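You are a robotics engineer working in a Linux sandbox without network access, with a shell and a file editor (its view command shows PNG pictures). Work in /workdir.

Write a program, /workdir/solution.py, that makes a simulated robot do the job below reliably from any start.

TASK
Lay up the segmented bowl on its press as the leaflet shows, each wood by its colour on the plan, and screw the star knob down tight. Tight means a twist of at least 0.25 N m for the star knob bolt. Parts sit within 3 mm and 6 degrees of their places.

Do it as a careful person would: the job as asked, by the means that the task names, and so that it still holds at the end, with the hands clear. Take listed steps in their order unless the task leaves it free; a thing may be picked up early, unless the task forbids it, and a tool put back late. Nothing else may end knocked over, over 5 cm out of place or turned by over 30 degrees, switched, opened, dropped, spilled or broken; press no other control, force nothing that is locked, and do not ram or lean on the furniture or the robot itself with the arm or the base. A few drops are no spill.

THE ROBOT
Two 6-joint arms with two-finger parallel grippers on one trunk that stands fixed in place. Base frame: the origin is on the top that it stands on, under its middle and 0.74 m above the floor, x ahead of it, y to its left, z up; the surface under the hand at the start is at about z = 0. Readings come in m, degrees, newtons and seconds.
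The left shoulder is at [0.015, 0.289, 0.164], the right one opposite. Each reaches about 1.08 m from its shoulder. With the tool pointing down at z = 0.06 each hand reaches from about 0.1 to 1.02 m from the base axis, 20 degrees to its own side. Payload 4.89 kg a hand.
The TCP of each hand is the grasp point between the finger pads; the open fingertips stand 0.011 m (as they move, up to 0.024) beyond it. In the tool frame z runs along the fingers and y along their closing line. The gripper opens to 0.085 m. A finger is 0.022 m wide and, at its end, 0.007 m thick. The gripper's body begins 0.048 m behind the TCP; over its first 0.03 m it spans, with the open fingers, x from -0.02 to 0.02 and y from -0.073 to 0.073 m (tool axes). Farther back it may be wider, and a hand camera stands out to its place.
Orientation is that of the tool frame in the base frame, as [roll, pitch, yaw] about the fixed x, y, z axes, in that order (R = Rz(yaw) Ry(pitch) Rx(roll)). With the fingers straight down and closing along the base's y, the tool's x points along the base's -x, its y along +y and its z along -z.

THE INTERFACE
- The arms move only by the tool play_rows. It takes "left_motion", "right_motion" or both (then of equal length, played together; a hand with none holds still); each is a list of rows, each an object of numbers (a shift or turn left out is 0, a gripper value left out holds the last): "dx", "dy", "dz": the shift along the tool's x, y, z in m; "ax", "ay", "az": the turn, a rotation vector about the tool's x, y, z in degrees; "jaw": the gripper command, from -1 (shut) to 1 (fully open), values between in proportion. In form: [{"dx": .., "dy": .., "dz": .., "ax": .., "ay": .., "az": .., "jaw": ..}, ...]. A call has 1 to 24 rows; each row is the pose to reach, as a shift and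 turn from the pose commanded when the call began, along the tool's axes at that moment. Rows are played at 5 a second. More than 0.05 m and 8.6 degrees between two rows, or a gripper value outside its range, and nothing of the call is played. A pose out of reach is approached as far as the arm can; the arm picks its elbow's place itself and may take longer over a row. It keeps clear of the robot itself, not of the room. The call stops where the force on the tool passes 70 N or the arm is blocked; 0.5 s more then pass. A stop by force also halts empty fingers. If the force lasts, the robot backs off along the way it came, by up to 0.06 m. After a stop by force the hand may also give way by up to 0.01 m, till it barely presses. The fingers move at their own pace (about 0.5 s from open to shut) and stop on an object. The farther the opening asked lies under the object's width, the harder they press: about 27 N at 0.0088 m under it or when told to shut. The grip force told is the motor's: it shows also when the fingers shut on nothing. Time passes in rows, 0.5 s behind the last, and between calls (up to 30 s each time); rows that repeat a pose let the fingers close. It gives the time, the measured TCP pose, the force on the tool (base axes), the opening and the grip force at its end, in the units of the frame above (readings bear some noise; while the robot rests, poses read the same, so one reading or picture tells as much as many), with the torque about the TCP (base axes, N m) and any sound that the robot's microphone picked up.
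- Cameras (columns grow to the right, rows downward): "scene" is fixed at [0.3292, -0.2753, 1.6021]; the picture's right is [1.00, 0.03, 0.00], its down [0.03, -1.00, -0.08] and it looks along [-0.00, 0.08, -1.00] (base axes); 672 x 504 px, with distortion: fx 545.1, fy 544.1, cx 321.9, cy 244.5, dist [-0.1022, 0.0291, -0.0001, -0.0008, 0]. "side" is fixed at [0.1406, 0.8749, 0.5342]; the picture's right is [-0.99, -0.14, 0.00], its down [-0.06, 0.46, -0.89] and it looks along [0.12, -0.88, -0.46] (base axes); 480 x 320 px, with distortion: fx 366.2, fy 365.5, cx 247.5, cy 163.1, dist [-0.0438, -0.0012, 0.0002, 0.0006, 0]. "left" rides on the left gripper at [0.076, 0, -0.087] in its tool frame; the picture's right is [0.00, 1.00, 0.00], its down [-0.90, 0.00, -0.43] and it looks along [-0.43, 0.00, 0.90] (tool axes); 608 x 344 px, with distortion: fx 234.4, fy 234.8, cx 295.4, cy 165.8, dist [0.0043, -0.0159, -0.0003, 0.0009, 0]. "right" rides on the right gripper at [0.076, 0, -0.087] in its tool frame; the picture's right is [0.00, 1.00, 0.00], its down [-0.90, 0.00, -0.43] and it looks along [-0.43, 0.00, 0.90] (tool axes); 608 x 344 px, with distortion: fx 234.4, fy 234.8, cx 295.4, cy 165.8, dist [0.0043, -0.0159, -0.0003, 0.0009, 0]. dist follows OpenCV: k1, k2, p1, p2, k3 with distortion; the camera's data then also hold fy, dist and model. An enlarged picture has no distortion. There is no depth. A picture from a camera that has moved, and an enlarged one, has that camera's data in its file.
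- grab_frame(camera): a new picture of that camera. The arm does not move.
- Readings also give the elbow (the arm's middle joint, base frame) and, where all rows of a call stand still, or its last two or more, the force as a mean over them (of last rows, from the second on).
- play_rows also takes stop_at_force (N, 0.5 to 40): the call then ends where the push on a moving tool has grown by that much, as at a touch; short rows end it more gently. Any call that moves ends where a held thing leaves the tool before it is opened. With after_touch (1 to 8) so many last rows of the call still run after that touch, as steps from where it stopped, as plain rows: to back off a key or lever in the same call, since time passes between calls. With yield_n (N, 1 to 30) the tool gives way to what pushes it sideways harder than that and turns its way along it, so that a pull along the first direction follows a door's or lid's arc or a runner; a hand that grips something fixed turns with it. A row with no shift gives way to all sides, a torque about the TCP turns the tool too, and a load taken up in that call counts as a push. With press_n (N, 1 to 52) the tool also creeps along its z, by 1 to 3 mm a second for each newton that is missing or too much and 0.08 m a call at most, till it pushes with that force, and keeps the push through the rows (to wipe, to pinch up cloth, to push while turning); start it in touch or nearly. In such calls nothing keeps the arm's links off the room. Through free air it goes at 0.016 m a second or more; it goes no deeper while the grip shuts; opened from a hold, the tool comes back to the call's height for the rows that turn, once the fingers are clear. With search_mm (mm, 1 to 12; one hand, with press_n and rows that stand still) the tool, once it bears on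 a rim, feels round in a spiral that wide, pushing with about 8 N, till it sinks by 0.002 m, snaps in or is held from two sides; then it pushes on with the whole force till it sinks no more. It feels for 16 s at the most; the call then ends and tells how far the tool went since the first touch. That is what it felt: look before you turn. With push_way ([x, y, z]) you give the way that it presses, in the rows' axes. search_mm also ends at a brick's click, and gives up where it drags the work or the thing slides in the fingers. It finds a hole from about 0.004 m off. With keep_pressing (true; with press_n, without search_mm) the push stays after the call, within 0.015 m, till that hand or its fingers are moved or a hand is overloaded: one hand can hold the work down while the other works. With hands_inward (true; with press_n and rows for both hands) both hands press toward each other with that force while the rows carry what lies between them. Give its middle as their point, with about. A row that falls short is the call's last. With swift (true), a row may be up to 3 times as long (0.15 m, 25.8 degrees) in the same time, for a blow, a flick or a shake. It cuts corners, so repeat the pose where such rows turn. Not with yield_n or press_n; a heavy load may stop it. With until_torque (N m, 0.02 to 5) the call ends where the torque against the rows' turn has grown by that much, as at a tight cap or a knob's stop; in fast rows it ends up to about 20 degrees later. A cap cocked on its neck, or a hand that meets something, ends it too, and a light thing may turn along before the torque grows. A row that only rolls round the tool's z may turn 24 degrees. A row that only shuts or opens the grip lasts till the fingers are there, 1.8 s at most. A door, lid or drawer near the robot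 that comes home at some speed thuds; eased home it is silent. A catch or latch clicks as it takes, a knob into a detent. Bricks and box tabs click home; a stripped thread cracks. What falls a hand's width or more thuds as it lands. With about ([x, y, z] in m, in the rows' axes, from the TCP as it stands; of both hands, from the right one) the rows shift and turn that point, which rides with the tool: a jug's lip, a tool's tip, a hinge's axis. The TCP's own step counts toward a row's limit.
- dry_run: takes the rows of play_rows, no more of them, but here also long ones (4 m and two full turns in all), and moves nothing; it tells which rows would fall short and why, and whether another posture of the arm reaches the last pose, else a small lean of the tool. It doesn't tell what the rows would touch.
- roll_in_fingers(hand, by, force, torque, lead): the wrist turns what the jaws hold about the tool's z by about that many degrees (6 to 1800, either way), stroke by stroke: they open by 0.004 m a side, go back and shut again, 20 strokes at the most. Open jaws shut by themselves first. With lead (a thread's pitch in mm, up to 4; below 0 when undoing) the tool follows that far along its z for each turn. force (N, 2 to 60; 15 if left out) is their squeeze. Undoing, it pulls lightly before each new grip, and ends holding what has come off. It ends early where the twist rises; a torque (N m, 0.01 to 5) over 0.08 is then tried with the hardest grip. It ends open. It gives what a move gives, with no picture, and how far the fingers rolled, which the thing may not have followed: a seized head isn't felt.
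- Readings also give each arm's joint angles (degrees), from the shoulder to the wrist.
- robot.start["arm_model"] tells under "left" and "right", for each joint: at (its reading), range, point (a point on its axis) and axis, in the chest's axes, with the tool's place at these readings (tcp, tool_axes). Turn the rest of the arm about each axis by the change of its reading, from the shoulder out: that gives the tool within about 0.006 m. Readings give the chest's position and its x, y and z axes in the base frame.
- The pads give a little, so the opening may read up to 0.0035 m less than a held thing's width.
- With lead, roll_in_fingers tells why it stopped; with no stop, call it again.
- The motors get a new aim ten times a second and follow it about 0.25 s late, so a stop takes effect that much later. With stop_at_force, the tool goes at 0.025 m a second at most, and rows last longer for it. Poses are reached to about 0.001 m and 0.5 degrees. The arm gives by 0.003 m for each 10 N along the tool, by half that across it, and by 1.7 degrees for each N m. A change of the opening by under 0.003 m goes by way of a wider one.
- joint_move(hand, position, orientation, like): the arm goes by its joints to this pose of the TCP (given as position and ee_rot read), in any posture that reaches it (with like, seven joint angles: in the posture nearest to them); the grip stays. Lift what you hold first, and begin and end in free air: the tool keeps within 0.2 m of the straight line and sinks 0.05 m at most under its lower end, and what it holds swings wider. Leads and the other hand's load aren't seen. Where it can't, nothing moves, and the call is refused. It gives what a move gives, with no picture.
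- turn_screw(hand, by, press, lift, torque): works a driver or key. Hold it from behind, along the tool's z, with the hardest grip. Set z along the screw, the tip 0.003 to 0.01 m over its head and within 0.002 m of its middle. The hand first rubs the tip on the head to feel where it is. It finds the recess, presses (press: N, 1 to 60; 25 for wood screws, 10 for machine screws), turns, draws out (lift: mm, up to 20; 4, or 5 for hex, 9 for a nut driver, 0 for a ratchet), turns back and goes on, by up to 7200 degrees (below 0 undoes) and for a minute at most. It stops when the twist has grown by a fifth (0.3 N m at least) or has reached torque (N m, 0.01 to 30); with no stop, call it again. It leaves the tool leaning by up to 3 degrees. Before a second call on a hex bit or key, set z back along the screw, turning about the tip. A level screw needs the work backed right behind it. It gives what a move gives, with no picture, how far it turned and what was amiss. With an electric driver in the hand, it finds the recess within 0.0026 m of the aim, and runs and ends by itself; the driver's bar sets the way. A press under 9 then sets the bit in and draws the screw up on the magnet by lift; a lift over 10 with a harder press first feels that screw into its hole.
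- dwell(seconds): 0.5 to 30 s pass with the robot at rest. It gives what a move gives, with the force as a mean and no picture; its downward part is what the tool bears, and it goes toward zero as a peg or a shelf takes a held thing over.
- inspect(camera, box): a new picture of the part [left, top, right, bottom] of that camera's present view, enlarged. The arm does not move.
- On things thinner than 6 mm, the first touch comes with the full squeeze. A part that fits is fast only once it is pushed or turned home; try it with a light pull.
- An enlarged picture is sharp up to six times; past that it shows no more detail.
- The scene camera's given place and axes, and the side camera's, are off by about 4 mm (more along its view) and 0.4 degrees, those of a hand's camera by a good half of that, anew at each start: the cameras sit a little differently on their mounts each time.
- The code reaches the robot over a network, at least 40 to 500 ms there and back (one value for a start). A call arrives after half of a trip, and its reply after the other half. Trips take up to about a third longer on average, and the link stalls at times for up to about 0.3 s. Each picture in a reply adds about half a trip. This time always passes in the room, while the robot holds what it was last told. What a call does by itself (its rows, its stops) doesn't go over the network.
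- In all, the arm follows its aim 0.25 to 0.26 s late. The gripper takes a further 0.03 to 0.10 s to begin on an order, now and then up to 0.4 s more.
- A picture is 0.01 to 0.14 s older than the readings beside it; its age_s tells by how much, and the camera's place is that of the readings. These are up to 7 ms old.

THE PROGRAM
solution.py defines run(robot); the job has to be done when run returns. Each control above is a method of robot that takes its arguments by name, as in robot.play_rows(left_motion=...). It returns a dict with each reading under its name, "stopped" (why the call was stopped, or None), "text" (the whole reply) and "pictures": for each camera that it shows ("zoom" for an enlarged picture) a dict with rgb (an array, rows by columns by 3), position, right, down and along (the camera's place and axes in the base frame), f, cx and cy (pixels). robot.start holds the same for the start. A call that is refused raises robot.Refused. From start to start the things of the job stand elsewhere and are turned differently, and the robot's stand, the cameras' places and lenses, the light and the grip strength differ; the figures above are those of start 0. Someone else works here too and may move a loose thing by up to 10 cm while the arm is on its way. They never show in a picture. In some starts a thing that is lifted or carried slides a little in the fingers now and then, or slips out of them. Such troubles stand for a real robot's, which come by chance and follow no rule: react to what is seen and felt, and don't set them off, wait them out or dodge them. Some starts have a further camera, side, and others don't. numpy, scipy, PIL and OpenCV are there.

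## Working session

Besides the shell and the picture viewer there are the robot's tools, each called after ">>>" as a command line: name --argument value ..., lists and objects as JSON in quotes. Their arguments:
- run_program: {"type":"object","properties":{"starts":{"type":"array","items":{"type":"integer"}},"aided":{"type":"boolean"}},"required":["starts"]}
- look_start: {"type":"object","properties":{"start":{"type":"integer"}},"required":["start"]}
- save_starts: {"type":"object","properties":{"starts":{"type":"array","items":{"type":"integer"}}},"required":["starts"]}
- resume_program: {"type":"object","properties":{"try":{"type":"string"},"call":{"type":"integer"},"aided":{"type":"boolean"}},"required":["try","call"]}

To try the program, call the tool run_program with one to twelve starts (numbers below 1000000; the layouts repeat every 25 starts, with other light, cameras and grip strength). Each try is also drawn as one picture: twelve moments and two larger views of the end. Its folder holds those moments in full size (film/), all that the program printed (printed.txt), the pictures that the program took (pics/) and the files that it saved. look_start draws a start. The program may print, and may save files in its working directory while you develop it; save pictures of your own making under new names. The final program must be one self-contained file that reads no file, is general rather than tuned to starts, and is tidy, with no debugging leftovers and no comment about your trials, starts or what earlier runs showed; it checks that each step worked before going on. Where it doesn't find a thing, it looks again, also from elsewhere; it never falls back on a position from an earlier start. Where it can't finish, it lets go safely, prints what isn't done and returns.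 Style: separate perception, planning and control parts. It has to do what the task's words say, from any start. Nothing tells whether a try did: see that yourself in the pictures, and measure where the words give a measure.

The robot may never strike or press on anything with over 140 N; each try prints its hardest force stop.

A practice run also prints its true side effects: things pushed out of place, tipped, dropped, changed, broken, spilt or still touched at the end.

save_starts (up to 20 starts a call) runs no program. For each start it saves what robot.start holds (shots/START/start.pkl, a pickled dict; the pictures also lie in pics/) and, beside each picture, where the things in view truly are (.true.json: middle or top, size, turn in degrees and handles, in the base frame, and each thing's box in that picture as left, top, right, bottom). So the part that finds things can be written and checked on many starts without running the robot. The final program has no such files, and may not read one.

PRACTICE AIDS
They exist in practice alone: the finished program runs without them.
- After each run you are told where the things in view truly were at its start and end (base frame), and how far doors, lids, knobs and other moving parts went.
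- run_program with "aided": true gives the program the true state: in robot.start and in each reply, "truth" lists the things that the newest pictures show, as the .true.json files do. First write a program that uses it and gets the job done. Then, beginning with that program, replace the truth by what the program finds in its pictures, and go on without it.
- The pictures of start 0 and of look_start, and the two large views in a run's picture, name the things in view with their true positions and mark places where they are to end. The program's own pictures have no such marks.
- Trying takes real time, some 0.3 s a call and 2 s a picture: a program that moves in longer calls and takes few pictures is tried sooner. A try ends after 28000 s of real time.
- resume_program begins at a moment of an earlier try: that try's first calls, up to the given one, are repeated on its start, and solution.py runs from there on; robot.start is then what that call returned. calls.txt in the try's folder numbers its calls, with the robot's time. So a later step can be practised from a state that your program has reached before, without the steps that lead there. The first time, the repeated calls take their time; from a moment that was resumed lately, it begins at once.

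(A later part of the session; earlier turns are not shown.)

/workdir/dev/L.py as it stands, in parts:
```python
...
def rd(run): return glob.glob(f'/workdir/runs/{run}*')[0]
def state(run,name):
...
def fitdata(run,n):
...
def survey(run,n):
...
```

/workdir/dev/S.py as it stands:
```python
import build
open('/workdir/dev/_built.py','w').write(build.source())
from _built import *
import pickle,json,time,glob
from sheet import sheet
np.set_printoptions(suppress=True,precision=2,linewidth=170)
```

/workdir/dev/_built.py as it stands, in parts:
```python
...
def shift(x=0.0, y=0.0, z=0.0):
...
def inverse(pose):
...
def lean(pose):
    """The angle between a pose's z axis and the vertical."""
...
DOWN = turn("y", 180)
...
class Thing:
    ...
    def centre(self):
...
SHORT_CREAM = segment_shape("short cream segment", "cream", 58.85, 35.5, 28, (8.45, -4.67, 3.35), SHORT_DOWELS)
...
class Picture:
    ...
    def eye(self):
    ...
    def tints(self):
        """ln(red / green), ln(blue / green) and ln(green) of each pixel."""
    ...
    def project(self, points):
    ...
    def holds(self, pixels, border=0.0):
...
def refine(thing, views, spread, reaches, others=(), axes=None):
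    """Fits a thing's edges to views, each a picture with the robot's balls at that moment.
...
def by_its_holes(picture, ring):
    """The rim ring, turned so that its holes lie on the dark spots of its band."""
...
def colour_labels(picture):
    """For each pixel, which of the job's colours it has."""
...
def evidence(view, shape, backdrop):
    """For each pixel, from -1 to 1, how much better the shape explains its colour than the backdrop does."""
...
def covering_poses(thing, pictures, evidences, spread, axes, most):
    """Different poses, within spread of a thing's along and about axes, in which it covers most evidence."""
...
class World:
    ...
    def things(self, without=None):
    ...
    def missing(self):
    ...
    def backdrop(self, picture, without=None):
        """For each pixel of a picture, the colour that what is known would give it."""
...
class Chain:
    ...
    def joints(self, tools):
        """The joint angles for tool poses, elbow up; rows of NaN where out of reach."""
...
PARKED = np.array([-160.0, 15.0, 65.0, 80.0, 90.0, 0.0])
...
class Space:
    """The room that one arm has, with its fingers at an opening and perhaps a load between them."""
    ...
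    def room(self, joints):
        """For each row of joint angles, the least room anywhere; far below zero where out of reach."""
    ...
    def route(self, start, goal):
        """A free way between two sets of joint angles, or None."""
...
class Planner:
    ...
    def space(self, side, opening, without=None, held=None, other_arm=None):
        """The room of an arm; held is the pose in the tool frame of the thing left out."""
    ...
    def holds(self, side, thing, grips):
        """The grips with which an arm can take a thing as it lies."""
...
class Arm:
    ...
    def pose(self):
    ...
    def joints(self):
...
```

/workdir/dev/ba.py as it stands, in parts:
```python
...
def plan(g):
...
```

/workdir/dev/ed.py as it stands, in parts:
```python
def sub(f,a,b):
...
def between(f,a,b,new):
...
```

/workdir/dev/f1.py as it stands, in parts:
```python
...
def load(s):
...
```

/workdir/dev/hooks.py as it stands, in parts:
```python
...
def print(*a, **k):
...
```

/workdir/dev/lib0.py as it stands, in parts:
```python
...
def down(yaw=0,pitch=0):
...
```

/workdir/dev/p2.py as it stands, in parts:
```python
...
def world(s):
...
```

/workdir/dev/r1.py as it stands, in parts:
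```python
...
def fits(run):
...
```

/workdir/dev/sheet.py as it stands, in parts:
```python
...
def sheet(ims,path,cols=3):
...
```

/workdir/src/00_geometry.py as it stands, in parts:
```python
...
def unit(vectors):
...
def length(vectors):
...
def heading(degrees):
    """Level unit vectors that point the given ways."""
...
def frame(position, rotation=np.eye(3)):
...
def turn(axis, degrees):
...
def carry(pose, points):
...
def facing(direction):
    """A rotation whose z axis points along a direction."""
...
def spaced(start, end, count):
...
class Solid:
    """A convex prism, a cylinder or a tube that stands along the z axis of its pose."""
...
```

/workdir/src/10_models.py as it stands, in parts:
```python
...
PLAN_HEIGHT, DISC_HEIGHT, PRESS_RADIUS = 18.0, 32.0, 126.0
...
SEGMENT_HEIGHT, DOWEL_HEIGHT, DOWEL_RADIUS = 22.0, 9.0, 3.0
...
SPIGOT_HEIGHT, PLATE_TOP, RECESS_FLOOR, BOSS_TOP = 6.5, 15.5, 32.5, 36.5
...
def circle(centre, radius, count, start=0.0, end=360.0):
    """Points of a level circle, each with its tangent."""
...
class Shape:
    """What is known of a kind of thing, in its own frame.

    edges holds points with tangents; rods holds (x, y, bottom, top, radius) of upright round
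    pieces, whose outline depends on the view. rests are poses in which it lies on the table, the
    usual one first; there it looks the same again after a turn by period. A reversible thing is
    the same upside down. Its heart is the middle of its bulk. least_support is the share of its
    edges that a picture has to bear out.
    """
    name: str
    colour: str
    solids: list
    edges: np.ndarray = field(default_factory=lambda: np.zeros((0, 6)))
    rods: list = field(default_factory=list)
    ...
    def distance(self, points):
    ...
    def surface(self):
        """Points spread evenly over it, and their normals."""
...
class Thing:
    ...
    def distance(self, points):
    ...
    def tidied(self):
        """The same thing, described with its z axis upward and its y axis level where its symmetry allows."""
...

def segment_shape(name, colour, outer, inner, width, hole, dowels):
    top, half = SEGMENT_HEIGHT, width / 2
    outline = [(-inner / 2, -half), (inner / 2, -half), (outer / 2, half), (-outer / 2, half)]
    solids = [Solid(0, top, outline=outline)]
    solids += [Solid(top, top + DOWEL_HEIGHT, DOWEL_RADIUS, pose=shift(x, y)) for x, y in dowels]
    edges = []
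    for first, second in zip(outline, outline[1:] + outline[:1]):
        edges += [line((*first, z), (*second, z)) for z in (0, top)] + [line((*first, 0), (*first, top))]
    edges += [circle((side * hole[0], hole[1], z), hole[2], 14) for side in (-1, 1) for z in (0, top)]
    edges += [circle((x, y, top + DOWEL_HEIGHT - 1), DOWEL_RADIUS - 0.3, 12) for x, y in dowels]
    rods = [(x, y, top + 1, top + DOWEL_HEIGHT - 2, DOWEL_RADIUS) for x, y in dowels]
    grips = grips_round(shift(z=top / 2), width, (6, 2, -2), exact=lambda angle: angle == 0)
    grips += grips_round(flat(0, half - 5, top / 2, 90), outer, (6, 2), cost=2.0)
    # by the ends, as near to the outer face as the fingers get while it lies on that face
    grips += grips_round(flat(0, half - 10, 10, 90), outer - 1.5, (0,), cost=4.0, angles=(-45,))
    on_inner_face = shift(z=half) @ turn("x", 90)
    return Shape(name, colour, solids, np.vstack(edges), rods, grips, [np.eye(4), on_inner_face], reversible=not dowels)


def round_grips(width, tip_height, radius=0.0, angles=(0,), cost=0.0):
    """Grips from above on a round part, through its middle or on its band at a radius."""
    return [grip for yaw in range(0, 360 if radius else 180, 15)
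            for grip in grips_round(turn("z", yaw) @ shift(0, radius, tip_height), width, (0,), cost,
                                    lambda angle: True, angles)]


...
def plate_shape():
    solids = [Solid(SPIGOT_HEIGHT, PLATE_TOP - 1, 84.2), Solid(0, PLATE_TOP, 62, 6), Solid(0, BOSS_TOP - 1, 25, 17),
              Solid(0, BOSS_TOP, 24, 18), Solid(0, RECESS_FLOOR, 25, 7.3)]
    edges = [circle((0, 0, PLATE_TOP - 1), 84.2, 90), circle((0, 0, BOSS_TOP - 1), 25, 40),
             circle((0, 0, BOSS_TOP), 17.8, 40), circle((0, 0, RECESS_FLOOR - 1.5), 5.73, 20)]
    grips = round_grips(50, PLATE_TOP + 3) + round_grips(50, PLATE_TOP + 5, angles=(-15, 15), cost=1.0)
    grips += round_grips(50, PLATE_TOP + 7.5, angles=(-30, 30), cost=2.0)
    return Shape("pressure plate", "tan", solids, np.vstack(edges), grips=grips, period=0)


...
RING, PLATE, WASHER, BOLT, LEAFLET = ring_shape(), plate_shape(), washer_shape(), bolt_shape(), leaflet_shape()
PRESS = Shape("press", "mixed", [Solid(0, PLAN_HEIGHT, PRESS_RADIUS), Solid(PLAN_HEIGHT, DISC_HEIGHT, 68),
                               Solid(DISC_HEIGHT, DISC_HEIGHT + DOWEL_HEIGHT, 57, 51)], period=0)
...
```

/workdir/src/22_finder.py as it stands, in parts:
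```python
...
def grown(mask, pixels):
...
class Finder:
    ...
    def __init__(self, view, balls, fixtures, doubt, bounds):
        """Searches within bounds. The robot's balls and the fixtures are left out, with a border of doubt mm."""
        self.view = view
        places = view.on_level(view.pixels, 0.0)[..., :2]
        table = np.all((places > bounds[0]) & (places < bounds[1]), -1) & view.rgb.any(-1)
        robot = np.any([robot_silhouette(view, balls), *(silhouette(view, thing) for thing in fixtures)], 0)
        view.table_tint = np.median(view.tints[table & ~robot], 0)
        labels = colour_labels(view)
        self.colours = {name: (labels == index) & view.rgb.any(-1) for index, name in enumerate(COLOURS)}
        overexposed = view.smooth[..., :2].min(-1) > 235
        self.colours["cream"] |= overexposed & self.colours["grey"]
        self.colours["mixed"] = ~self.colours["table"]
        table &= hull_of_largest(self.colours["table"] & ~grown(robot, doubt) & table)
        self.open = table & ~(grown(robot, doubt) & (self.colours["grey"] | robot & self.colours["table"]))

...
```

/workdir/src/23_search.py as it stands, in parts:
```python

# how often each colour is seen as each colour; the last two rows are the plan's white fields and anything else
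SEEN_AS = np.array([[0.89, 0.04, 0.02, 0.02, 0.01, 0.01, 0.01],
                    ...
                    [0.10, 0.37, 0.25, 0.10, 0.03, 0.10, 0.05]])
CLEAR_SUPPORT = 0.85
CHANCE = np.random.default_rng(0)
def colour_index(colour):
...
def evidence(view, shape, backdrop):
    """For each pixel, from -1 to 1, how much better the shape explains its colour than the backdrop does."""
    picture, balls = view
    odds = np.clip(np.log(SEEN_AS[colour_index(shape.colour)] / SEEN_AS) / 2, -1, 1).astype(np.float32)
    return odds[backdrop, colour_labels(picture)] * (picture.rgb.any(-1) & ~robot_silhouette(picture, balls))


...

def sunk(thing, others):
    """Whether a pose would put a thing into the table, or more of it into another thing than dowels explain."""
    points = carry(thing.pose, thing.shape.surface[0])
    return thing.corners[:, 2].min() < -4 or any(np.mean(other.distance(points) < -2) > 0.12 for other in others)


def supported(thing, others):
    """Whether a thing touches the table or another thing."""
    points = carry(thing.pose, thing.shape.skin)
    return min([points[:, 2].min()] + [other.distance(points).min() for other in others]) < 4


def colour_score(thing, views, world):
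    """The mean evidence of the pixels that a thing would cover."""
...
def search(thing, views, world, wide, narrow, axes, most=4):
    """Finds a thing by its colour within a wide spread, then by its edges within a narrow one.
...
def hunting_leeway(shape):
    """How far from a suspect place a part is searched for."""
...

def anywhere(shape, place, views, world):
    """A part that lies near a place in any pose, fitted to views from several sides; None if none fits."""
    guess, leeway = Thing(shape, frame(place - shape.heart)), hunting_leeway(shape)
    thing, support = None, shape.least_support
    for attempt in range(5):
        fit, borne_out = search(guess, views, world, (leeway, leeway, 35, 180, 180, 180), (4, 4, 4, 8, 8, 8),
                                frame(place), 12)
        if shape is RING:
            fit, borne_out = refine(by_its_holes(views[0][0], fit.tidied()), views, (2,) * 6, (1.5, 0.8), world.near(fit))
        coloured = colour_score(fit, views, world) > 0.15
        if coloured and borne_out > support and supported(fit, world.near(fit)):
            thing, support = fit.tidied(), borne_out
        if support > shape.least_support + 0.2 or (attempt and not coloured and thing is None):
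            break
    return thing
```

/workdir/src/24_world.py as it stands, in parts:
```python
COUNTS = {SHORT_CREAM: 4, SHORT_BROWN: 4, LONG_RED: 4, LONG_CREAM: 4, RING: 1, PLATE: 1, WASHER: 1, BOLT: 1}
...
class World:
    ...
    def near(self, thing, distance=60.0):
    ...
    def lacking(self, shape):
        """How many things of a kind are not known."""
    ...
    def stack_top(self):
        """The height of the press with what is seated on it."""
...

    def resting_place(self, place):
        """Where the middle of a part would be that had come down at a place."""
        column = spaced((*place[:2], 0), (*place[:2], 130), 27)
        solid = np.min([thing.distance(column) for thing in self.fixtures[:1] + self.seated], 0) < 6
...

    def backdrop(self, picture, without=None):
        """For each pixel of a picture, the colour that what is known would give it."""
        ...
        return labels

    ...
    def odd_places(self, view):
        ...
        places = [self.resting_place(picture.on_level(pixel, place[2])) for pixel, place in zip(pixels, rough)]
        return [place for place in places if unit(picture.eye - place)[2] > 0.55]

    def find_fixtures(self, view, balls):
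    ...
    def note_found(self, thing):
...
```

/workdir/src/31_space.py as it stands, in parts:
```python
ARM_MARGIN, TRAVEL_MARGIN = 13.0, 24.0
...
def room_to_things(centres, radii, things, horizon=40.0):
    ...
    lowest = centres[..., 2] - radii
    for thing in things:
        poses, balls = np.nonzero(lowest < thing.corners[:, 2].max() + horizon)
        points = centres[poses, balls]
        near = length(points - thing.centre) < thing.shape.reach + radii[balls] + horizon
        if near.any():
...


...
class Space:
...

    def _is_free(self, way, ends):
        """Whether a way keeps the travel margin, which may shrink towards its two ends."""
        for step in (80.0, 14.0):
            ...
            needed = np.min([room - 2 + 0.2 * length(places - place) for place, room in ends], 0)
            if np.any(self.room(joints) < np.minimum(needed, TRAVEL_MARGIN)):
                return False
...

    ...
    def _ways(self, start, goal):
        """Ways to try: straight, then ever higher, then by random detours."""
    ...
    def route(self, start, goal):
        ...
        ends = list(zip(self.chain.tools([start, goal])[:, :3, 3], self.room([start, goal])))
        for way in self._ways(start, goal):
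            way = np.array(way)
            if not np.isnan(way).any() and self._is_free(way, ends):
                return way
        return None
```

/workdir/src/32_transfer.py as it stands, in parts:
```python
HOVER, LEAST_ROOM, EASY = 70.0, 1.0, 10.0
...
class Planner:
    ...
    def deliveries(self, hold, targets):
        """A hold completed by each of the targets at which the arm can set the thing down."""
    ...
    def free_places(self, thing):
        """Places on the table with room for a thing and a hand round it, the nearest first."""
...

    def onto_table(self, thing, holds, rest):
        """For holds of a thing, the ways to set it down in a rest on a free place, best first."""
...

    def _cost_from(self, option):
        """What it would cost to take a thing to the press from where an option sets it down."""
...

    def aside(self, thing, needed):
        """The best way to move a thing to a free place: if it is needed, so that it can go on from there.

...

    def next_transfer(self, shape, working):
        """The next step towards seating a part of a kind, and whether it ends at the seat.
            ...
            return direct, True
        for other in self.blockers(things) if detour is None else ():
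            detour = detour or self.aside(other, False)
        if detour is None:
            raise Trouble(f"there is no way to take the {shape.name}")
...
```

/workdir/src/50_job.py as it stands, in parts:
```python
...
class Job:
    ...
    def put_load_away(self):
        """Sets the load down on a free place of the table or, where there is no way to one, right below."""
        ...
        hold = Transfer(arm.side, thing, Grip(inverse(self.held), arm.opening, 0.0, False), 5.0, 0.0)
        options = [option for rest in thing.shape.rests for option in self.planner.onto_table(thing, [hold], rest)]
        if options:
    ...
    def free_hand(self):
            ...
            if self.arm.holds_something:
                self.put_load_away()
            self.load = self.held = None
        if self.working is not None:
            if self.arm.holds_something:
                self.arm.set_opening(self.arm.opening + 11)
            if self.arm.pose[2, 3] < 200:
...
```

```bash
cd /workdir/dev; cat > q18.py <<'E'
from L import *
r='022_start6'
held=state(r,'state0819')[2]['held']
w,P,d=state(r,'state0820');pl=w.loose[0]
tool=pl.pose@inverse(held)@shift(z=-45);ch=P.chains['right'];j=ch.joints(tool)[0];print(tool[:3,3],lean(tool@DOWN),j)
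sp=P.space('right',0);print('room',sp.room(j), P.space('right',0,pl).room(j))
for t in w.things(): print(t.shape.name,Space(ch,[t],sp.other_arm,0).room(j))
print(sp.route(j,PARKED),P.space('right',0,pl).route(j,PARKED))
# start 3
w,P,d=state('022_start3','state0120');t=[t for t in w.loose if not t.at_ease][0];print(t.shape.name,t.centre,lean(t.pose))
for side in P.chains:
    H=P.holds(side,t,t.shape.grips);print(side,[(h.grip.width,round(h.cost,1),round(lean(t.pose@h.grip.tool@DOWN)),[round(lean(r@h.grip.tool@DOWN)) for r in t.shape.rests]) for h in H])
E
python q18.py;  grep -n "126.42\|survey" ../runs/022_start6/log.txt | cut -c1-140 | tail -8; python - <<'E'
from L import *
p,b=survey('022_start6',int(sorted(glob.glob(rd('022_start6')+'/survey*.pkl'))[-2][-8:-4]))
i=cv2.imread(sorted(glob.glob(rd('022_start6')+'/survey*.jpg'))[-2])[...,::-1]
ims=[cv2.resize(i[700:],None,fx=.6,fy=.6,interpolation=cv2.INTER_AREA)]
w,P,d=state('022_start8','state0097');w.loose=[t for t in w.loose]
print([s.name for s in w.missing()])
pal=np.array([(40,120,90),(120,120,120),(240,230,200),(200,150,70),(255,130,0),(90,50,30),(200,40,30),(255,255,255),(255,0,255)],np.uint8)
f=fitdata('022_start8',8)
for p,b in f['views']:
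    back=w.backdrop(p);E=evidence((p,b),SHORT_CREAM,back);lab=colour_labels(p);c=tuple(map(float,p.project(np.array([400,-47,32.]))))
    g=lambda im: cv2.getRectSubPix(im,(280,240),c)
    ims+=[np.vstack([np.hstack([g(p.rgb),g(pal[lab])]),np.hstack([g(pal[back]),g(np.dstack([(127+127*E).astype(np.uint8)]*3))])])]
sheet(ims,'a.png',2)
E
```

```text
[ 313.55 -510.01  229.5 ] 0.4999985378276227 [-49.12 -37.49 131.98  94.91  90.27  -3.92]
room [25.61] [40.]
wall and next benches [40.]
mast [40.]
arm base [40.]
arm base [40.]
press [40.]
leaflet [40.]
pressure plate [25.61]
bolt holder [40.]
star knob bolt [40.]
washer [40.]
short cream segment [40.]
short cream segment [40.]
short cream segment [40.]
short cream segment [40.]
short brown segment [40.]
short brown segment [40.]
short brown segment [40.]
short brown segment [40.]
long red segment [40.]
long red segment [40.]
long red segment [40.]
long red segment [40.]
long cream segment [40.]
long cream segment [40.]
long cream segment [40.]
long cream segment [40.]
rim ring [40.]
None [[ -49.12  -37.49  131.98   94.91   90.27   -3.92]
 [-160.     15.     65.     80.     90.      0.  ]]
short cream segment [ 324.66 -113.98   44.64] 153.4435124268508
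left [(58.85, np.float64(7.0), 27, [180, 90]), (58.85, np.float64(6.1), 42, [165, 105]), (58.85, np.float64(7.3), 57, [150, 120]), (58.85, np.float64(6.2), 57, [150, 120]), (28, np.float64(6.8), 50, [135, 90]), (28, np.float64(6.8), 50, [135, 90]), (28, np.float64(6.0), 39, [150, 90]), (28, np.float64(5.6), 39, [150, 90]), (28, np.float64(6.0), 39, [150, 90]), (28, np.float64(5.6), 39, [150, 90]), (28, np.float64(4.4), 30, [165, 90]), (28, np.float64(4.5), 30, [165, 90]), (28, np.float64(4.4), 30, [165, 90]), (28, np.float64(4.5), 30, [165, 90]), (28, np.float64(5.5), 27, [180, 90]), (28, np.float64(3.9), 27, [180, 90]), (28, np.float64(3.9), 27, [180, 90]), (28, np.float64(5.5), 27, [180, 90]), (28, np.float64(3.9), 27, [180, 90]), (28, np.float64(3.9), 27, [180, 90]), (28, np.float64(4.3), 30, [165, 90]), (28, np.float64(3.7), 30, [165, 90]), (28, np.float64(4.3), 30, [165, 90]), (28, np.float64(3.7), 30, [165, 90]), (28, np.float64(6.1), 40, [150, 90]), (28, np.float64(4.2), 40, [150, 90]), (28, np.float64(6.1), 40, [150, 90]), (28, np.float64(4.2), 40, [150, 90]), (28, np.float64(5.8), 51, [135, 90]), (28, np.float64(5.8), 51, [135, 90])]
right [(58.85, np.float64(7.0), 27, [180, 90]), (58.85, np.float64(7.0), 27, [180, 90]), (58.85, np.float64(6.1), 42, [165, 105]), (58.85, np.float64(6.1), 42, [165, 105]), (58.85, np.float64(7.3), 57, [150, 120]), (58.85, np.float64(6.2), 57, [150, 120]), (58.85, np.float64(7.3), 57, [150, 120]), (58.85, np.float64(6.2), 57, [150, 120]), (28, np.float64(4.4), 30, [165, 90]), (28, np.float64(4.5), 30, [165, 90]), (28, np.float64(4.4), 30, [165, 90]), (28, np.float64(4.5), 30, [165, 90]), (28, np.float64(5.5), 27, [180, 90]), (28, np.float64(3.9), 27, [180, 90]), (28, np.float64(3.9), 27, [180, 90]), (28, np.float64(5.5), 27, [180, 90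]), (28, np.float64(3.9), 27, [180, 90]), (28, np.float64(3.9), 27, [180, 90]), (28, np.float64(4.3), 30, [165, 90]), (28, np.float64(3.7), 30, [165, 90]), (28, np.float64(4.3), 30, [165, 90]), (28, np.float64(3.7), 30, [165, 90]), (28, np.float64(6.1), 40, [150, 90]), (28, np.float64(4.2), 40, [150, 90]), (28, np.float64(6.1), 40, [150, 90]), (28, np.float64(4.2), 40, [150, 90]), (28, np.float64(5.8), 51, [135, 90]), (28, np.float64(5.8), 51, [135, 90])]
160:   survey 482 missing [] low []
166:   survey 500 missing [] low []
194:   survey 589 missing [] low []
233:   survey 699 missing [] low []
241:   survey 725 missing [] low []
253:== long cream segment right False [ 126.42 -558.19    0.  ] 6.0 5.4 30 30
254:   fit103 call759 long cream segment sup 0.00 SEARCHED(0.00) REJECTED moved [0. 0. 0. 0. 0. 0.] at [ 126.42 -558.19    0.  ]
257:   survey 771 missing [] low [('long cream segment', 0.59)]Traceback (most recent call last):
  File "<stdin>", line 5, in <module>
  File "/workdir/dev/L.py", line 5, in state
    d=pickle.load(open(f'{rd(run)}/{name}.pkl','rb'));st=d['start']
                  ~~~~^^^^^^^^^^^^^^^^^^^^^^^^^^^^^^
FileNotFoundError: [Errno 2] No such file or directory: '/workdir/runs/022_start8/state0097.pkl'
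```

View /workdir/dev/a.png

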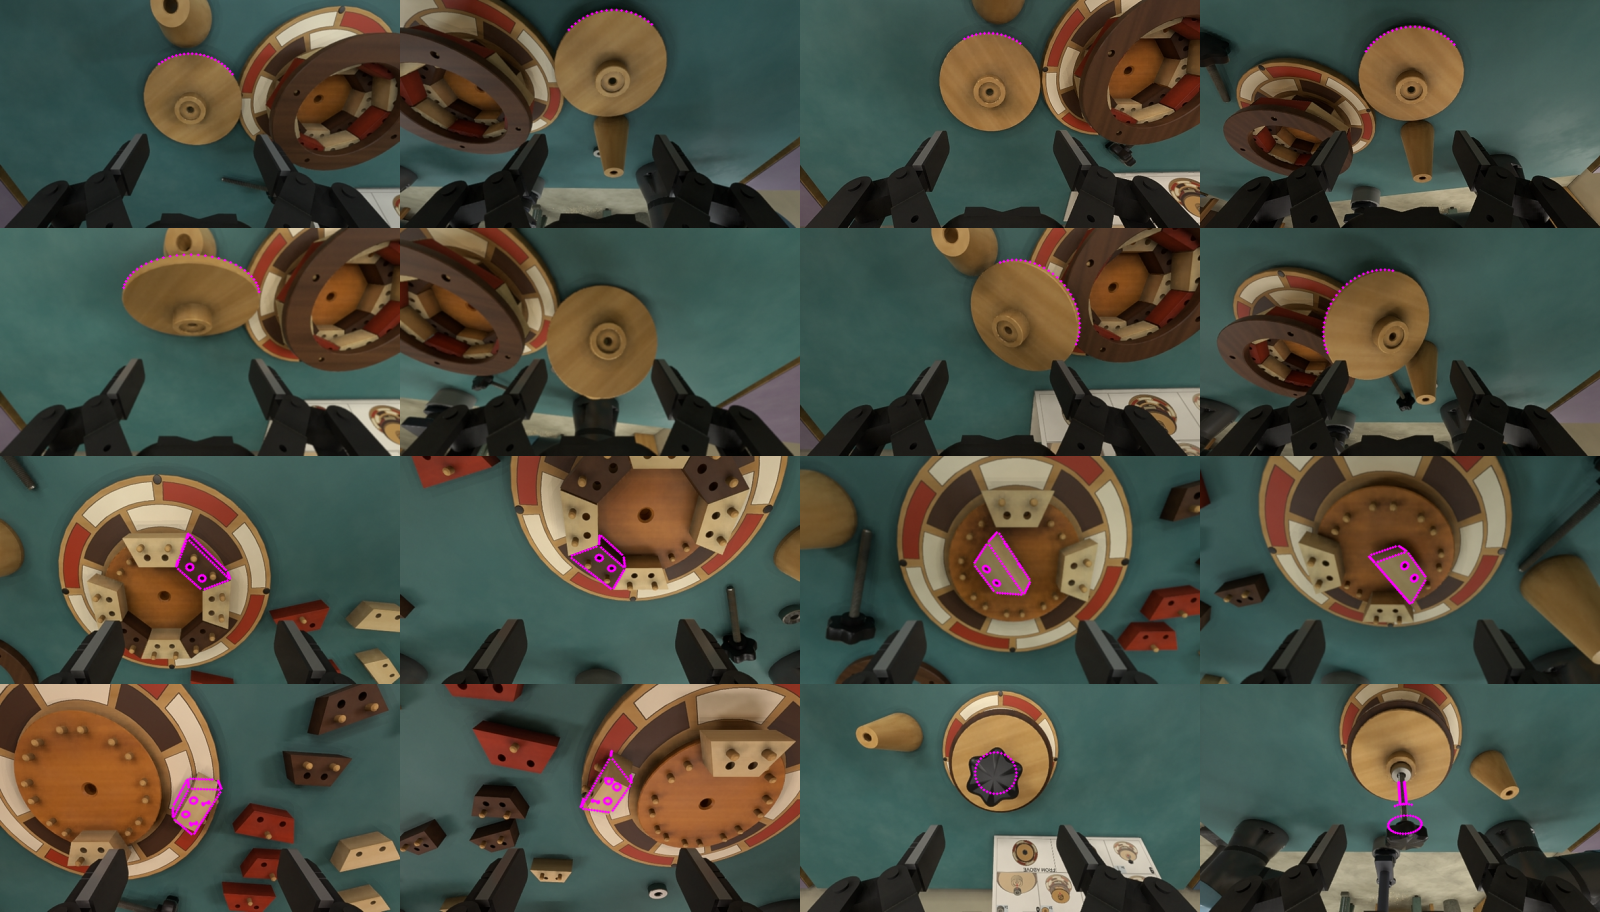

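```bash
cd /workdir/dev; ls ../runs/022_start8/state* | head -4; cat > q19.py <<'E'
from L import *
import os
i=cv2.imread(rd('022_start6')+'/survey0725.jpg')[...,::-1]
ims=[cv2.resize(i[760:,:800],None,fx=.62,fy=.62,interpolation=cv2.INTER_AREA)]
w,P,d=state('022_start8',os.path.basename(sorted(glob.glob(rd('022_start8')+'/state*'))[3])[:-4])
print([s.name for s in w.missing()])
pal=np.array([(40,120,90),(120,120,120),(240,230,200),(200,150,70),(255,130,0),(90,50,30),(200,40,30),(255,255,255),(255,0,255)],np.uint8)
f=fitdata('022_start8',8)
for p,b in f['views']:
    back=w.backdrop(p);E=evidence((p,b),SHORT_CREAM,back);lab=colour_labels(p);c=tuple(map(float,p.project(np.array([400,-47,32.]))))
    g=lambda im: cv2.getRectSubPix(im,(240,200),c)
    ims+=[np.vstack([np.hstack([g(p.rgb),g(pal[lab])]),np.hstack([g(pal[back]),g(np.dstack([(127+127*E).astype(np.uint8)]*3))])])]
sheet(ims,'b.png',2)
E
rm -f b.png; python q19.py
```

```text
../runs/022_start8/state0047.pkl
../runs/022_start8/state0070.pkl
../runs/022_start8/state0083.pkl
../runs/022_start8/state0260.pkl
['short cream segment']
```

View /workdir/dev/b.png

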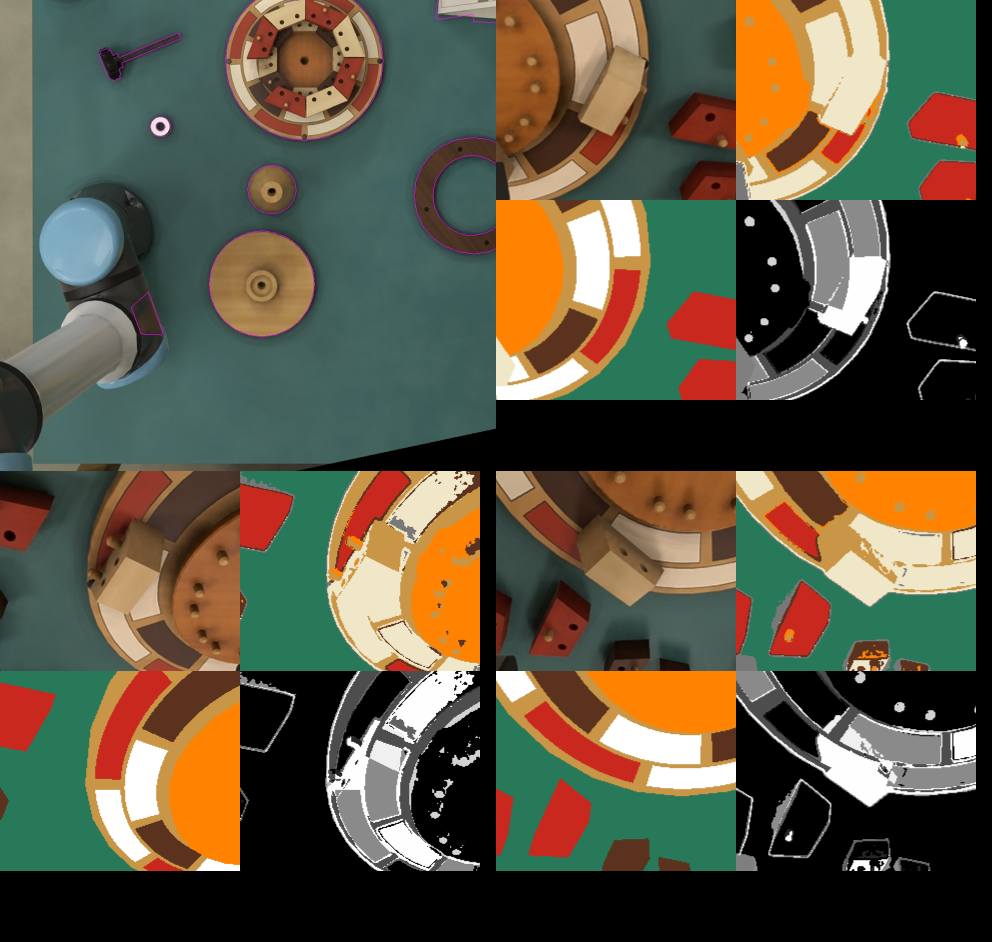

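```bash
cd /workdir/dev; grep -n "def facing" -A8 ../src/00_geometry.py; cat > e.py <<'E'
from ed import *
# models
sub('10_models.py','''def segment_shape(''','''def resting(solids, downward):
    """The pose in which solids lie on the table with a direction of their own pointing down."""
    pose = frame((0, 0, 0), facing(-np.asarray(downward, float)).T)
    return shift(z=-min(carry(pose, solid.corners)[:, 2].min() for solid in solids)) @ pose


def segment_shape(''')
between('10_models.py','    on_inner_face =','def round_grips','''    ends = [(side * width, (inner - outer) / 2, 0) for side in (-1, 1)]
    on_dowels = [(0, -DOWEL_HEIGHT, y + half - 2) for _, y in dowels[:1]]
    rests = [np.eye(4)] + [resting(solids, way) for way in (*ends, (0, -1, 0), (0, 1, 0), *on_dowels)]
    return Shape(name, colour, solids, np.vstack(edges), rods, grips, rests, reversible=not dowels)


''')
sub('10_models.py','''circle((0, 0, RECESS_FLOOR - 1.5), 5.73, 20)]''','''circle((0, 0, RECESS_FLOOR - 1.5), 5.73, 20),
             circle((0, 0, 0), 55, 60)]''')
sub('10_models.py','Solid(0, PLAN_HEIGHT, PRESS_RADIUS), Solid(PLAN_HEIGHT, DISC_HEIGHT, 68),','Solid(0, PLAN_HEIGHT, PRESS_RADIUS, 5), Solid(PLAN_HEIGHT, DISC_HEIGHT, 68, 5),')
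sub('10_models.py','''rests are poses in which it lies on the table, the
    usual one first; there it looks''','''rests are poses in which it lies on the table, the
    most useful first; in that one it looks''')
# finder
sub('22_finder.py','''        self.open = table & ~(grown(robot, doubt)''','''        table &= grown(~robot, doubt + 8)
        self.open = table & ~(grown(robot, doubt)''')
# search
between('23_search.py','# how often each','CLEAR_SUPPORT','''# how often each colour is seen as each colour; then come the plan's white fields and, as a row, anything else
SEEN_AS = np.array([[0.88, 0.04, 0.02, 0.02, 0.01, 0.01, 0.01, 0.01],
                    [0.04, 0.50, 0.20, 0.05, 0.01, 0.07, 0.01, 0.12],
                    [0.01, 0.04, 0.54, 0.28, 0.01, 0.02, 0.01, 0.09],
                    [0.01, 0.02, 0.07, 0.64, 0.16, 0.07, 0.02, 0.01],
                    [0.01, 0.01, 0.02, 0.08, 0.69, 0.13, 0.05, 0.01],
                    [0.01, 0.08, 0.06, 0.05, 0.04, 0.70, 0.05, 0.01],
                    [0.01, 0.01, 0.01, 0.01, 0.04, 0.03, 0.88, 0.01],
                    [0.01, 0.07, 0.13, 0.04, 0.01, 0.02, 0.01, 0.71],
                    [0.10, 0.36, 0.25, 0.10, 0.03, 0.10, 0.05, 0.01]])
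''')
sub('23_search.py','''    return odds[backdrop, colour_labels(picture)] * (''','''    labels, fields, blue = colour_labels(picture), backdrop == colour_index("white"), picture.tints[..., 1]
    light = fields & np.isin(labels, [colour_index("grey"), colour_index("cream")])
    if light.any():
        labels[light & (np.abs(blue - np.median(blue[light])) < 0.06)] = colour_index("white")
    return odds[backdrop, labels] * (''')
between('23_search.py','def sunk','def supported','''def sunk(thing, others):
    """Whether a pose would put a thing into the table or into another thing."""
    points = carry(thing.pose, np.vstack([thing.shape.surface[0], thing.shape.corners]))
    return min([points[:, 2].min()] + [other.distance(points).min() for other in others]) < -5


''')
between('23_search.py','def anywhere',None,'''def guesses(shape, place, world):
    """Poses near a place from which to search for a fallen part, each with its spread: any pose, or one of rest."""
    leeway = hunting_leeway(shape)
    tumbled = (frame(place - shape.heart), (leeway, leeway, 35, 180, 180, 180))
    yield tumbled
    if shape is BOLT and length(place[:2] - world.plan.pose[:2, 3]) < leeway:
        yield shift(*world.plan.pose[:2, 3], world.stack_top() + 50), (4, 4, 55, 6, 6, 0)
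    for level, rest in itertools.product(world.levels_near(place), shape.rests):
        yield frame((*(place - carry(rest, shape.heart))[:2], level)) @ rest, (leeway, leeway, 2, 0, 0, 180)
    yield from [tumbled] * 3


def anywhere(shape, place, views, world):
    """A part that lies near a place in any pose, fitted to views from several sides; None if none fits."""
    thing, support, colour = None, shape.least_support, -1.0
    for tried, (pose, spread) in enumerate(guesses(shape, place, world)):
        fit, borne_out = search(Thing(shape, pose), views, world, spread, (4, 4, 4, 8, 8, 8),
                                frame(carry(pose, shape.heart)), 12 if spread[3] == 180 else 5)
        if shape is RING:
            fit, borne_out = refine(by_its_holes(views[0][0], fit.tidied()), views, (2,) * 6, (1.5, 0.8), world.near(fit))
        coloured = colour_score(fit, views, world)
        if coloured > 0.15 and borne_out > support and supported(fit, world.near(fit)):
            thing, support = fit.tidied(), borne_out
        colour = max(colour, coloured)
        if support > shape.least_support + 0.22 or (tried > 1 and colour < 0.1):
            break
    return thing
''')
# world
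between('24_world.py','    def resting_place','    def backdrop','''    def level_at(self, place):
        """The height of the table, the press or its load at a place."""
        column = spaced((*place[:2], 0), (*place[:2], 130), 66)
        solid = np.min([thing.distance(column) for thing in self.fixtures[:1] + self.seated], 0) < 0.5
        return column[np.flatnonzero(solid).max(initial=0), 2]

    def levels_near(self, place):
        """The heights at which a part near a place may rest."""
        return sorted({self.level_at(place + offset) for offset in 14 * heading(np.arange(0, 360, 90))})

    def resting_place(self, place):
        """Where the middle of a part would be that had come down at a place."""
        return np.array([*place[:2], max(self.levels_near(place)) + 14])

''')
sub('24_world.py','''if unit(picture.eye - place)[2] > 0.55]''','''if unit(picture.eye - place)[2] > 0.55
                and all(thing.distance(place) > 6 for thing in self.fixtures[1:] + self.robot)]''')
# space
sub('31_space.py','''    def _is_free(self, way, ends):
        """Whether a way keeps the travel margin, which may shrink towards its two ends."""''','''    def _is_free(self, way, ends, margin):
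        """Whether a way keeps a margin, which may shrink towards its two ends."""''')
sub('31_space.py','np.minimum(needed, TRAVEL_MARGIN)','np.minimum(needed, margin)')
sub('31_space.py','''        for way in self._ways(start, goal):
            way = np.array(way)
            if not np.isnan(way).any() and self._is_free(way, ends):
                return way
''','''        for margin in (TRAVEL_MARGIN, 8.0):
            for way in map(np.array, self._ways(start, goal)):
                if not np.isnan(way).any() and self._is_free(way, ends, margin):
                    return way
''')
# transfer
between('32_transfer.py','    def onto_table','    def _cost_from','''    def onto_table(self, thing, holds):
        """For holds of a thing, the ways to set it down on a free place, best first.

        They share the most useful rest that can be reached; failing all, the thing stays as it is turned.
        """
        places, options = self.free_places(thing)[:18:3], []
        for rest in (*thing.shape.rests, resting(thing.shape.solids, -thing.pose[2, :3])):
            usable = [hold for hold in holds if (rest @ hold.grip.tool)[2, 2] < -0.4][:16]
            for rank, place in enumerate(places):
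                targets = [frame(place) @ turn("z", yaw) @ shift(*-carry(rest, thing.shape.centre)[:2]) @ rest
                           for yaw in range(0, 360, 30)]
                options += [replace(option, cost=option.cost + 0.5 * rank)
                            for hold in usable for option in self.deliveries(hold, targets)]
            if options:
                break
        return sorted(options, key=by_cost)

''')
between('32_transfer.py','    def aside','    def next_transfer','''    def all_holds(self, thing):
        return sorted((hold for side in self.chains for hold in self.holds(side, thing, thing.shape.grips)), key=by_cost)

    def aside(self, thing, needed):
        """The best way to move a thing to a free place: if it is needed, so that it can go on from there."""
        options, judged = self.onto_table(thing, self.all_holds(thing)), []
        for option in options[:80:4] if needed else ():
            judged.append(replace(option, cost=max(option.cost, self._cost_from(option))))
            if judged[-1].cost < max(EASY, option.cost + 1):
                break
        judged = [option for option in judged if option.cost < math.inf]
        return min(judged if judged or (needed and thing.at_ease) else options, key=by_cost, default=None)

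    def blockers(self, thing):
        """The parts without which a thing could be taken that now cannot."""
        loose, found = self.world.loose, []
        for other in [] if self.all_holds(thing) else self.world.near(thing, 90):
            if other in loose and other.shape in COUNTS:
                self.world.loose = [kept for kept in loose if kept is not other]
                found += [other] if self.all_holds(thing) else []
                self.world.loose = loose
        return found

''')
sub('32_transfer.py','''        for other in self.blockers(things) if detour is None else ():
            detour = detour or self.aside(other, False)
''','''        for thing in things:
            for other in [] if detour else self.blockers(thing):
                detour = detour or self.aside(other, False)
''')
sub('50_job.py','''[option for rest in thing.shape.rests for option in self.planner.onto_table(thing, [hold], rest)]''','''self.planner.onto_table(thing, [hold])''')
sub('50_job.py','''                self.put_load_away()
            self.load = self.held = None
''','''                self.put_load_away()
            else:
                self.load.pose = frame(self.world.resting_place(self.load.centre) - self.load.centre) @ self.load.pose
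            self.load = self.held = None
''')
E
python e.py; cat > q20.py <<'E'
from L import *
import os,sys
from multiprocessing import Pool
def before(run,call):
    S=[f for f in sorted(glob.glob(rd(run)+'/state0*.pkl'))+sorted(glob.glob(rd(run)+'/state[12]*.pkl')) if int(f[-8:-4])>=call]
    return os.path.basename(S[0])[:-4]
def one(a):
    run,n=a;f=fitdata(run,n);sh=f['thing'].shape
    call=int([l for l in open(rd(run)+'/log.txt') if f' fit{n} call' in l][0].split('call')[1].split()[0])
    w,P,d=state(run,before(run,call))
    if w.lacking(sh)==0:
        t=min([t for t in w.loose+w.seated if t.shape is sh],key=lambda t:length(t.centre-f['place']));(w.loose if t in w.loose else w.seated).remove(t)
    t0=time.time();t=anywhere(sh,w.resting_place(f['place']),f['views'],w);s=f'{run} {n} {sh.name} {time.time()-t0:.0f}s '
    if t is None: return s+'None'
    s+=f'{t.centre} lean {lean(t.pose):.0f} sup {refine(t,f["views"],(1,)*6,(0.8,0.5),w.near(t))[1]:.2f} col {colour_score(t,f["views"],w):.2f}'
    w.note_found(t);t0=time.time()
    if t in w.seated: return s+' seated'
    try: tr,fin=P.next_transfer(sh,None);s+=f' -> {tr.thing is t} {fin} w{tr.grip.width} c{tr.cost:.1f} lean {lean(tr.target):.0f} z{tr.target[2,3]:.0f} {time.time()-t0:.0f}s'
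    except Trouble as e: s+=' '+str(e)
    return s
if __name__=='__main__':
    L=[]
    for a in sys.argv[1:]:
        if '_start' in a: run=a
        else: L.append((run,int(a)))
    for s in Pool(6).imap(one,L): print(s,flush=True)
E
nproc; OMP_NUM_THREADS=1 OPENBLAS_NUM_THREADS=1 python q20.py 022_start13 104 10 87 022_start14 112 59 64 022_start17 88 022_start18 53 112 173 022_start3 14 022_start8 8 9 10 11 21 022_start16 119 120 121 021_start28 101 102 103
```

```text
107:def facing(direction):
108-    """A rotation whose z axis points along a direction."""
109-    z_axis = unit(direction)
110-    x_axis = unit(np.cross((0, 1, 0) if abs(z_axis[1]) < 0.9 else (1, 0, 0), z_axis))
111-    return np.c_[x_axis, np.cross(z_axis, x_axis), z_axis]
112-
113-
114-def straight(start, end, step, swing):
115-    """Poses along the straight way from start (left out) to end."""
2
022_start13 104 pressure plate 34s [ 398.38 -251.84   22.92] lean 4 sup 0.93 col 0.96 -> True True w50 c2.4 lean 0 z82 7s
022_start13 10 short cream segment 21s [411.79 -38.39  51.73] lean 22 sup 0.99 col 0.76 -> True True w28 c4.1 lean 0 z32 1s
022_start13 87 long cream segment 18s [476.98 167.28  15.17] lean 90 sup 0.96 col 0.97 -> True False w69.3 c7.9 lean 0 z0 11s
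022_start14 112 pressure plate 33s [ 412.06 -258.27   18.19] lean 0 sup 0.94 col 0.99 -> True True w50 c2.4 lean 0 z82 8s
022_start14 59 long red segment 24s [425.66  96.11  11.4 ] lean 158 sup 0.99 col 0.93 -> True False w30 c7.1 lean 90 z26 8s
022_start14 64 long red segment 22s [299.45 149.76  15.16] lean 90 sup 0.94 col 0.87 -> True False w69.3 c8.2 lean 0 z0 14s
022_start17 88 pressure plate 98s None
022_start18 53 short brown segment 23s [338.79  -9.54  47.71] lean 0 sup 0.95 col 0.31 seated
022_start18 112 long red segment 20s [328.27 197.73  11.98] lean 157 sup 0.96 col 0.91 -> False True w30 c3.4 lean 0 z55 5s
022_start18 173 pressure plate 102s None
022_start3 14 short cream segment 20s [ 324.65 -113.98   44.65] lean 153 sup 0.92 col 0.89 -> True False w28 c9.9 lean 90 z22 5s
022_start8 8 short cream segment 155s [399.85 -46.95  32.33] lean 90 sup 0.87 col 0.71 -> True False w57.35 c11.3 lean 0 z0 5s
022_start8 9 short cream segment 213s [399.7  -46.69  32.22] lean 90 sup 0.90 col 0.72 -> True False w57.35 c11.3 lean 0 z0 2s
022_start8 10 short cream segment 151s [399.98 -46.68  32.16] lean 90 sup 0.89 col 0.74 -> True False w57.35 c11.4 lean 0 z0 7s
022_start8 11 short cream segment 44s None
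022_start8 21 short cream segment 91s None
022_start16 119 star knob bolt 143s None
022_start16 120 star knob bolt 113s [373.65 -51.75 143.35] lean 12 sup 0.56 col 0.24 -> True True w52.6 c2.6 lean 0 z128 6s
022_start16 121 star knob bolt 59s None
021_start28 101 washer 57s None
021_start28 102 washer 51s None
021_start28 103 washer 24s None
```

```bash
cd /workdir/dev; cat > q21.py <<'E'
from q20 import *
import _built as B
def dbg(run,n):
    f=fitdata(run,n);sh=f['thing'].shape
    call=int([l for l in open(rd(run)+'/log.txt') if f' fit{n} call' in l][0].split('call')[1].split()[0])
    w,P,d=state(run,before(run,call))
    if w.lacking(sh)==0:
        t=min([t for t in w.loose+w.seated if t.shape is sh],key=lambda t:length(t.centre-f['place']));(w.loose if t in w.loose else w.seated).remove(t)
    place=w.resting_place(f['place']);print(run,n,place,[(t.shape.name,t.centre.round()) for t in w.loose])
    for pose,spread in list(guesses(sh,place,w))[:2]:
        th=Thing(sh,pose);ax=frame(carry(pose,sh.heart));V=f['views'];o=w.near(th,90)
        ev=[evidence(v,sh,w.backdrop(v[0])) for v in V]
        for p in covering_poses(th,[v[0] for v in V],ev,spread,ax,12)[:5]:
            t,s=refine(Thing(sh,p),V,(4,4,4,8,8,8),(4.0,2.5,1.5,0.8,0.5),o,frame(carry(p,sh.heart)))
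            pts=carry(t.pose,np.vstack([sh.surface[0],sh.corners]))
            print('  ',Thing(sh,p).centre,round(lean(p)),'->',t.centre,round(lean(t.pose)),round(s,2),round(colour_score(t,V,w),2),'z',round(pts[:,2].min()),[(x.shape.name,round(x.distance(pts).min())) for x in o if x.distance(pts).min()<3])
        print()
for a in sys.argv[1:]:
    if '_start' in a: run=a
    else: dbg(run,int(a))
E
python q21.py 022_start17 88 022_start18 173 022_start16 120; grep -o "'name': 'star knob bolt'[^}]*}" ../runs/022_start16/truth.txt | tail -1 | cut -c1-250; grep -o "'name': '[a-z ]*holder'[^}]*}" ../runs/022_start17/truth.txt | tail -1 | cut -c1-250
```

```text
022_start17 88 [ 408.6  -341.29   14.  ] [('bolt holder', array([ 323., -356.,   56.])), ('star knob bolt', array([ 122., -154.,   15.])), ('washer', array([ 234., -285.,    6.]))]
   [ 387.34 -354.14   53.09] 138 -> [ 388.76 -353.44   57.03] 138 0.26 0.69 z 4 [('bolt holder', 3)]
   [ 387.45 -352.84   56.93] 135 -> [ 388.82 -353.27   57.4 ] 138 0.25 0.69 z 4 [('bolt holder', 3)]
   [ 390.57 -352.     57.84] 134 -> [ 391.6  -353.44   58.75] 135 0.26 0.68 z 2 []
   [ 384.39 -354.85   55.65] 140 -> [ 384.18 -354.51   58.32] 143 0.09 0.6 z 11 [('bolt holder', -5)]
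   [ 385.91 -350.84   56.88] 137 -> [ 388.73 -353.41   57.27] 138 0.26 0.69 z 4 [('bolt holder', 2)]

   [ 379.14 -345.77   21.15] 0 -> [ 377.99 -345.06   21.96] 3 0.13 0.6 z 0 [('press', -4), ('bolt holder', -20)]
   [ 382.07 -346.45   20.39] 0 -> [ 383.31 -346.43   21.32] 4 0.15 0.58 z -1 [('press', -7), ('bolt holder', -19)]
   [ 381.6  -343.79   20.84] 0 -> [ 381.73 -344.2    23.82] 4 0.14 0.59 z 1 [('press', -6), ('bolt holder', -17)]
   [ 381.06 -340.51   21.07] 0 -> [ 380.61 -338.86   21.95] 2 0.17 0.57 z 1 [('press', -9), ('bolt holder', -20)]
   [ 376.82 -351.29   20.21] 0 -> [ 378.34 -352.32   22.23] 3 0.18 0.6 z 1 [('press', -5), ('bolt holder', -18)]

022_start18 173 [ 433.   -212.01   14.  ] [('bolt holder', array([ 327., -252.,   56.])), ('star knob bolt', array([ 211., -205.,   15.])), ('washer', array([ 215., -295.,    6.]))]
   [ 429.9  -186.     45.68] 148 -> [ 427.2  -188.34   45.35] 149 0.28 0.77 z 6 [('bolt holder', -2), ('rim ring', -4)]
   [ 427.51 -182.67   49.14] 149 -> [ 427.27 -185.71   47.09] 151 0.15 0.73 z 10 [('bolt holder', -1), ('rim ring', -6)]
   [ 427.69 -184.5    45.81] 149 -> [ 428.47 -187.     45.16] 149 0.19 0.79 z 5 [('bolt holder', 0), ('rim ring', -4)]
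   [ 426.12 -187.69   45.31] 146 -> [ 427.74 -188.39   48.68] 146 0.33 0.8 z 5 [('bolt holder', 0), ('rim ring', 1)]
   [ 428.06 -186.54   48.6 ] 149 -> [ 427.52 -188.35   46.66] 148 0.3 0.79 z 6 [('bolt holder', -2), ('rim ring', -3)]

   [ 425.6  -176.82   21.22] 0 -> [ 425.91 -177.49   21.75] 3 0.17 0.6 z 0 [('press', -8), ('bolt holder', 3)]
   [ 427.47 -177.9    18.76] 0 -> [ 425.43 -179.19   16.56] 3 0.2 0.61 z -6 [('press', -9), ('bolt holder', 0)]
   [ 423.87 -182.14   18.91] 0 -> [ 423.57 -180.78   20.13] 4 0.16 0.61 z -3 [('press', -9), ('bolt holder', -3)]

022_start16 120 [382.55 -50.   142.  ] [('bolt holder', array([ 326., -253.,   56.]))]
   [335.4  -49.99 247.13] 167 -> [336.85 -50.69 250.35] 168 0.29 0.11 z 182 []
   [359.13 -49.43 140.26] 8 -> [364.01 -52.19 140.71] 5 0.33 0.21 z 76 [('pressure plate', -9), ('washer', -3)]
   [356.7  -56.4  225.85] 168 -> [358.21 -56.16 223.96] 167 0.28 0.12 z 156 []
   [326.93 -65.44 231.75] 135 -> [328.25 -64.94 229.39] 137 0.19 0.0 z 167 []
   [322.68 -57.24 230.75] 132 -> [319.92 -55.8  229.07] 131 0.21 0.07 z 169 []

   [378.9  -53.32 162.81] 6 -> [377.64 -52.08 161.3 ] 5 0.4 0.04 z 96 [('pressure plate', -1), ('washer', 1)]
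   [374.55 -54.49 161.94] 2 -> [373.11 -52.34 160.07] 2 0.42 0.05 z 95 [('pressure plate', -5), ('washer', -3)]
   [366.7  -53.24 144.16] 9 -> [366.71 -53.43 142.38] 8 0.26 0.0 z 77 [('pressure plate', -8), ('washer', -4)]
   [373.43 -49.92 151.12] 6 -> [373.32 -51.94 150.25] 3 0.44 0.01 z 85 [('pressure plate', -6), ('washer', -3)]
   [375.48 -50.26 141.44] 6 -> [376.34 -51.09 139.8 ] 4 0.42 -0.03 z 75 [('pressure plate', -4), ('washer', -2)]
```

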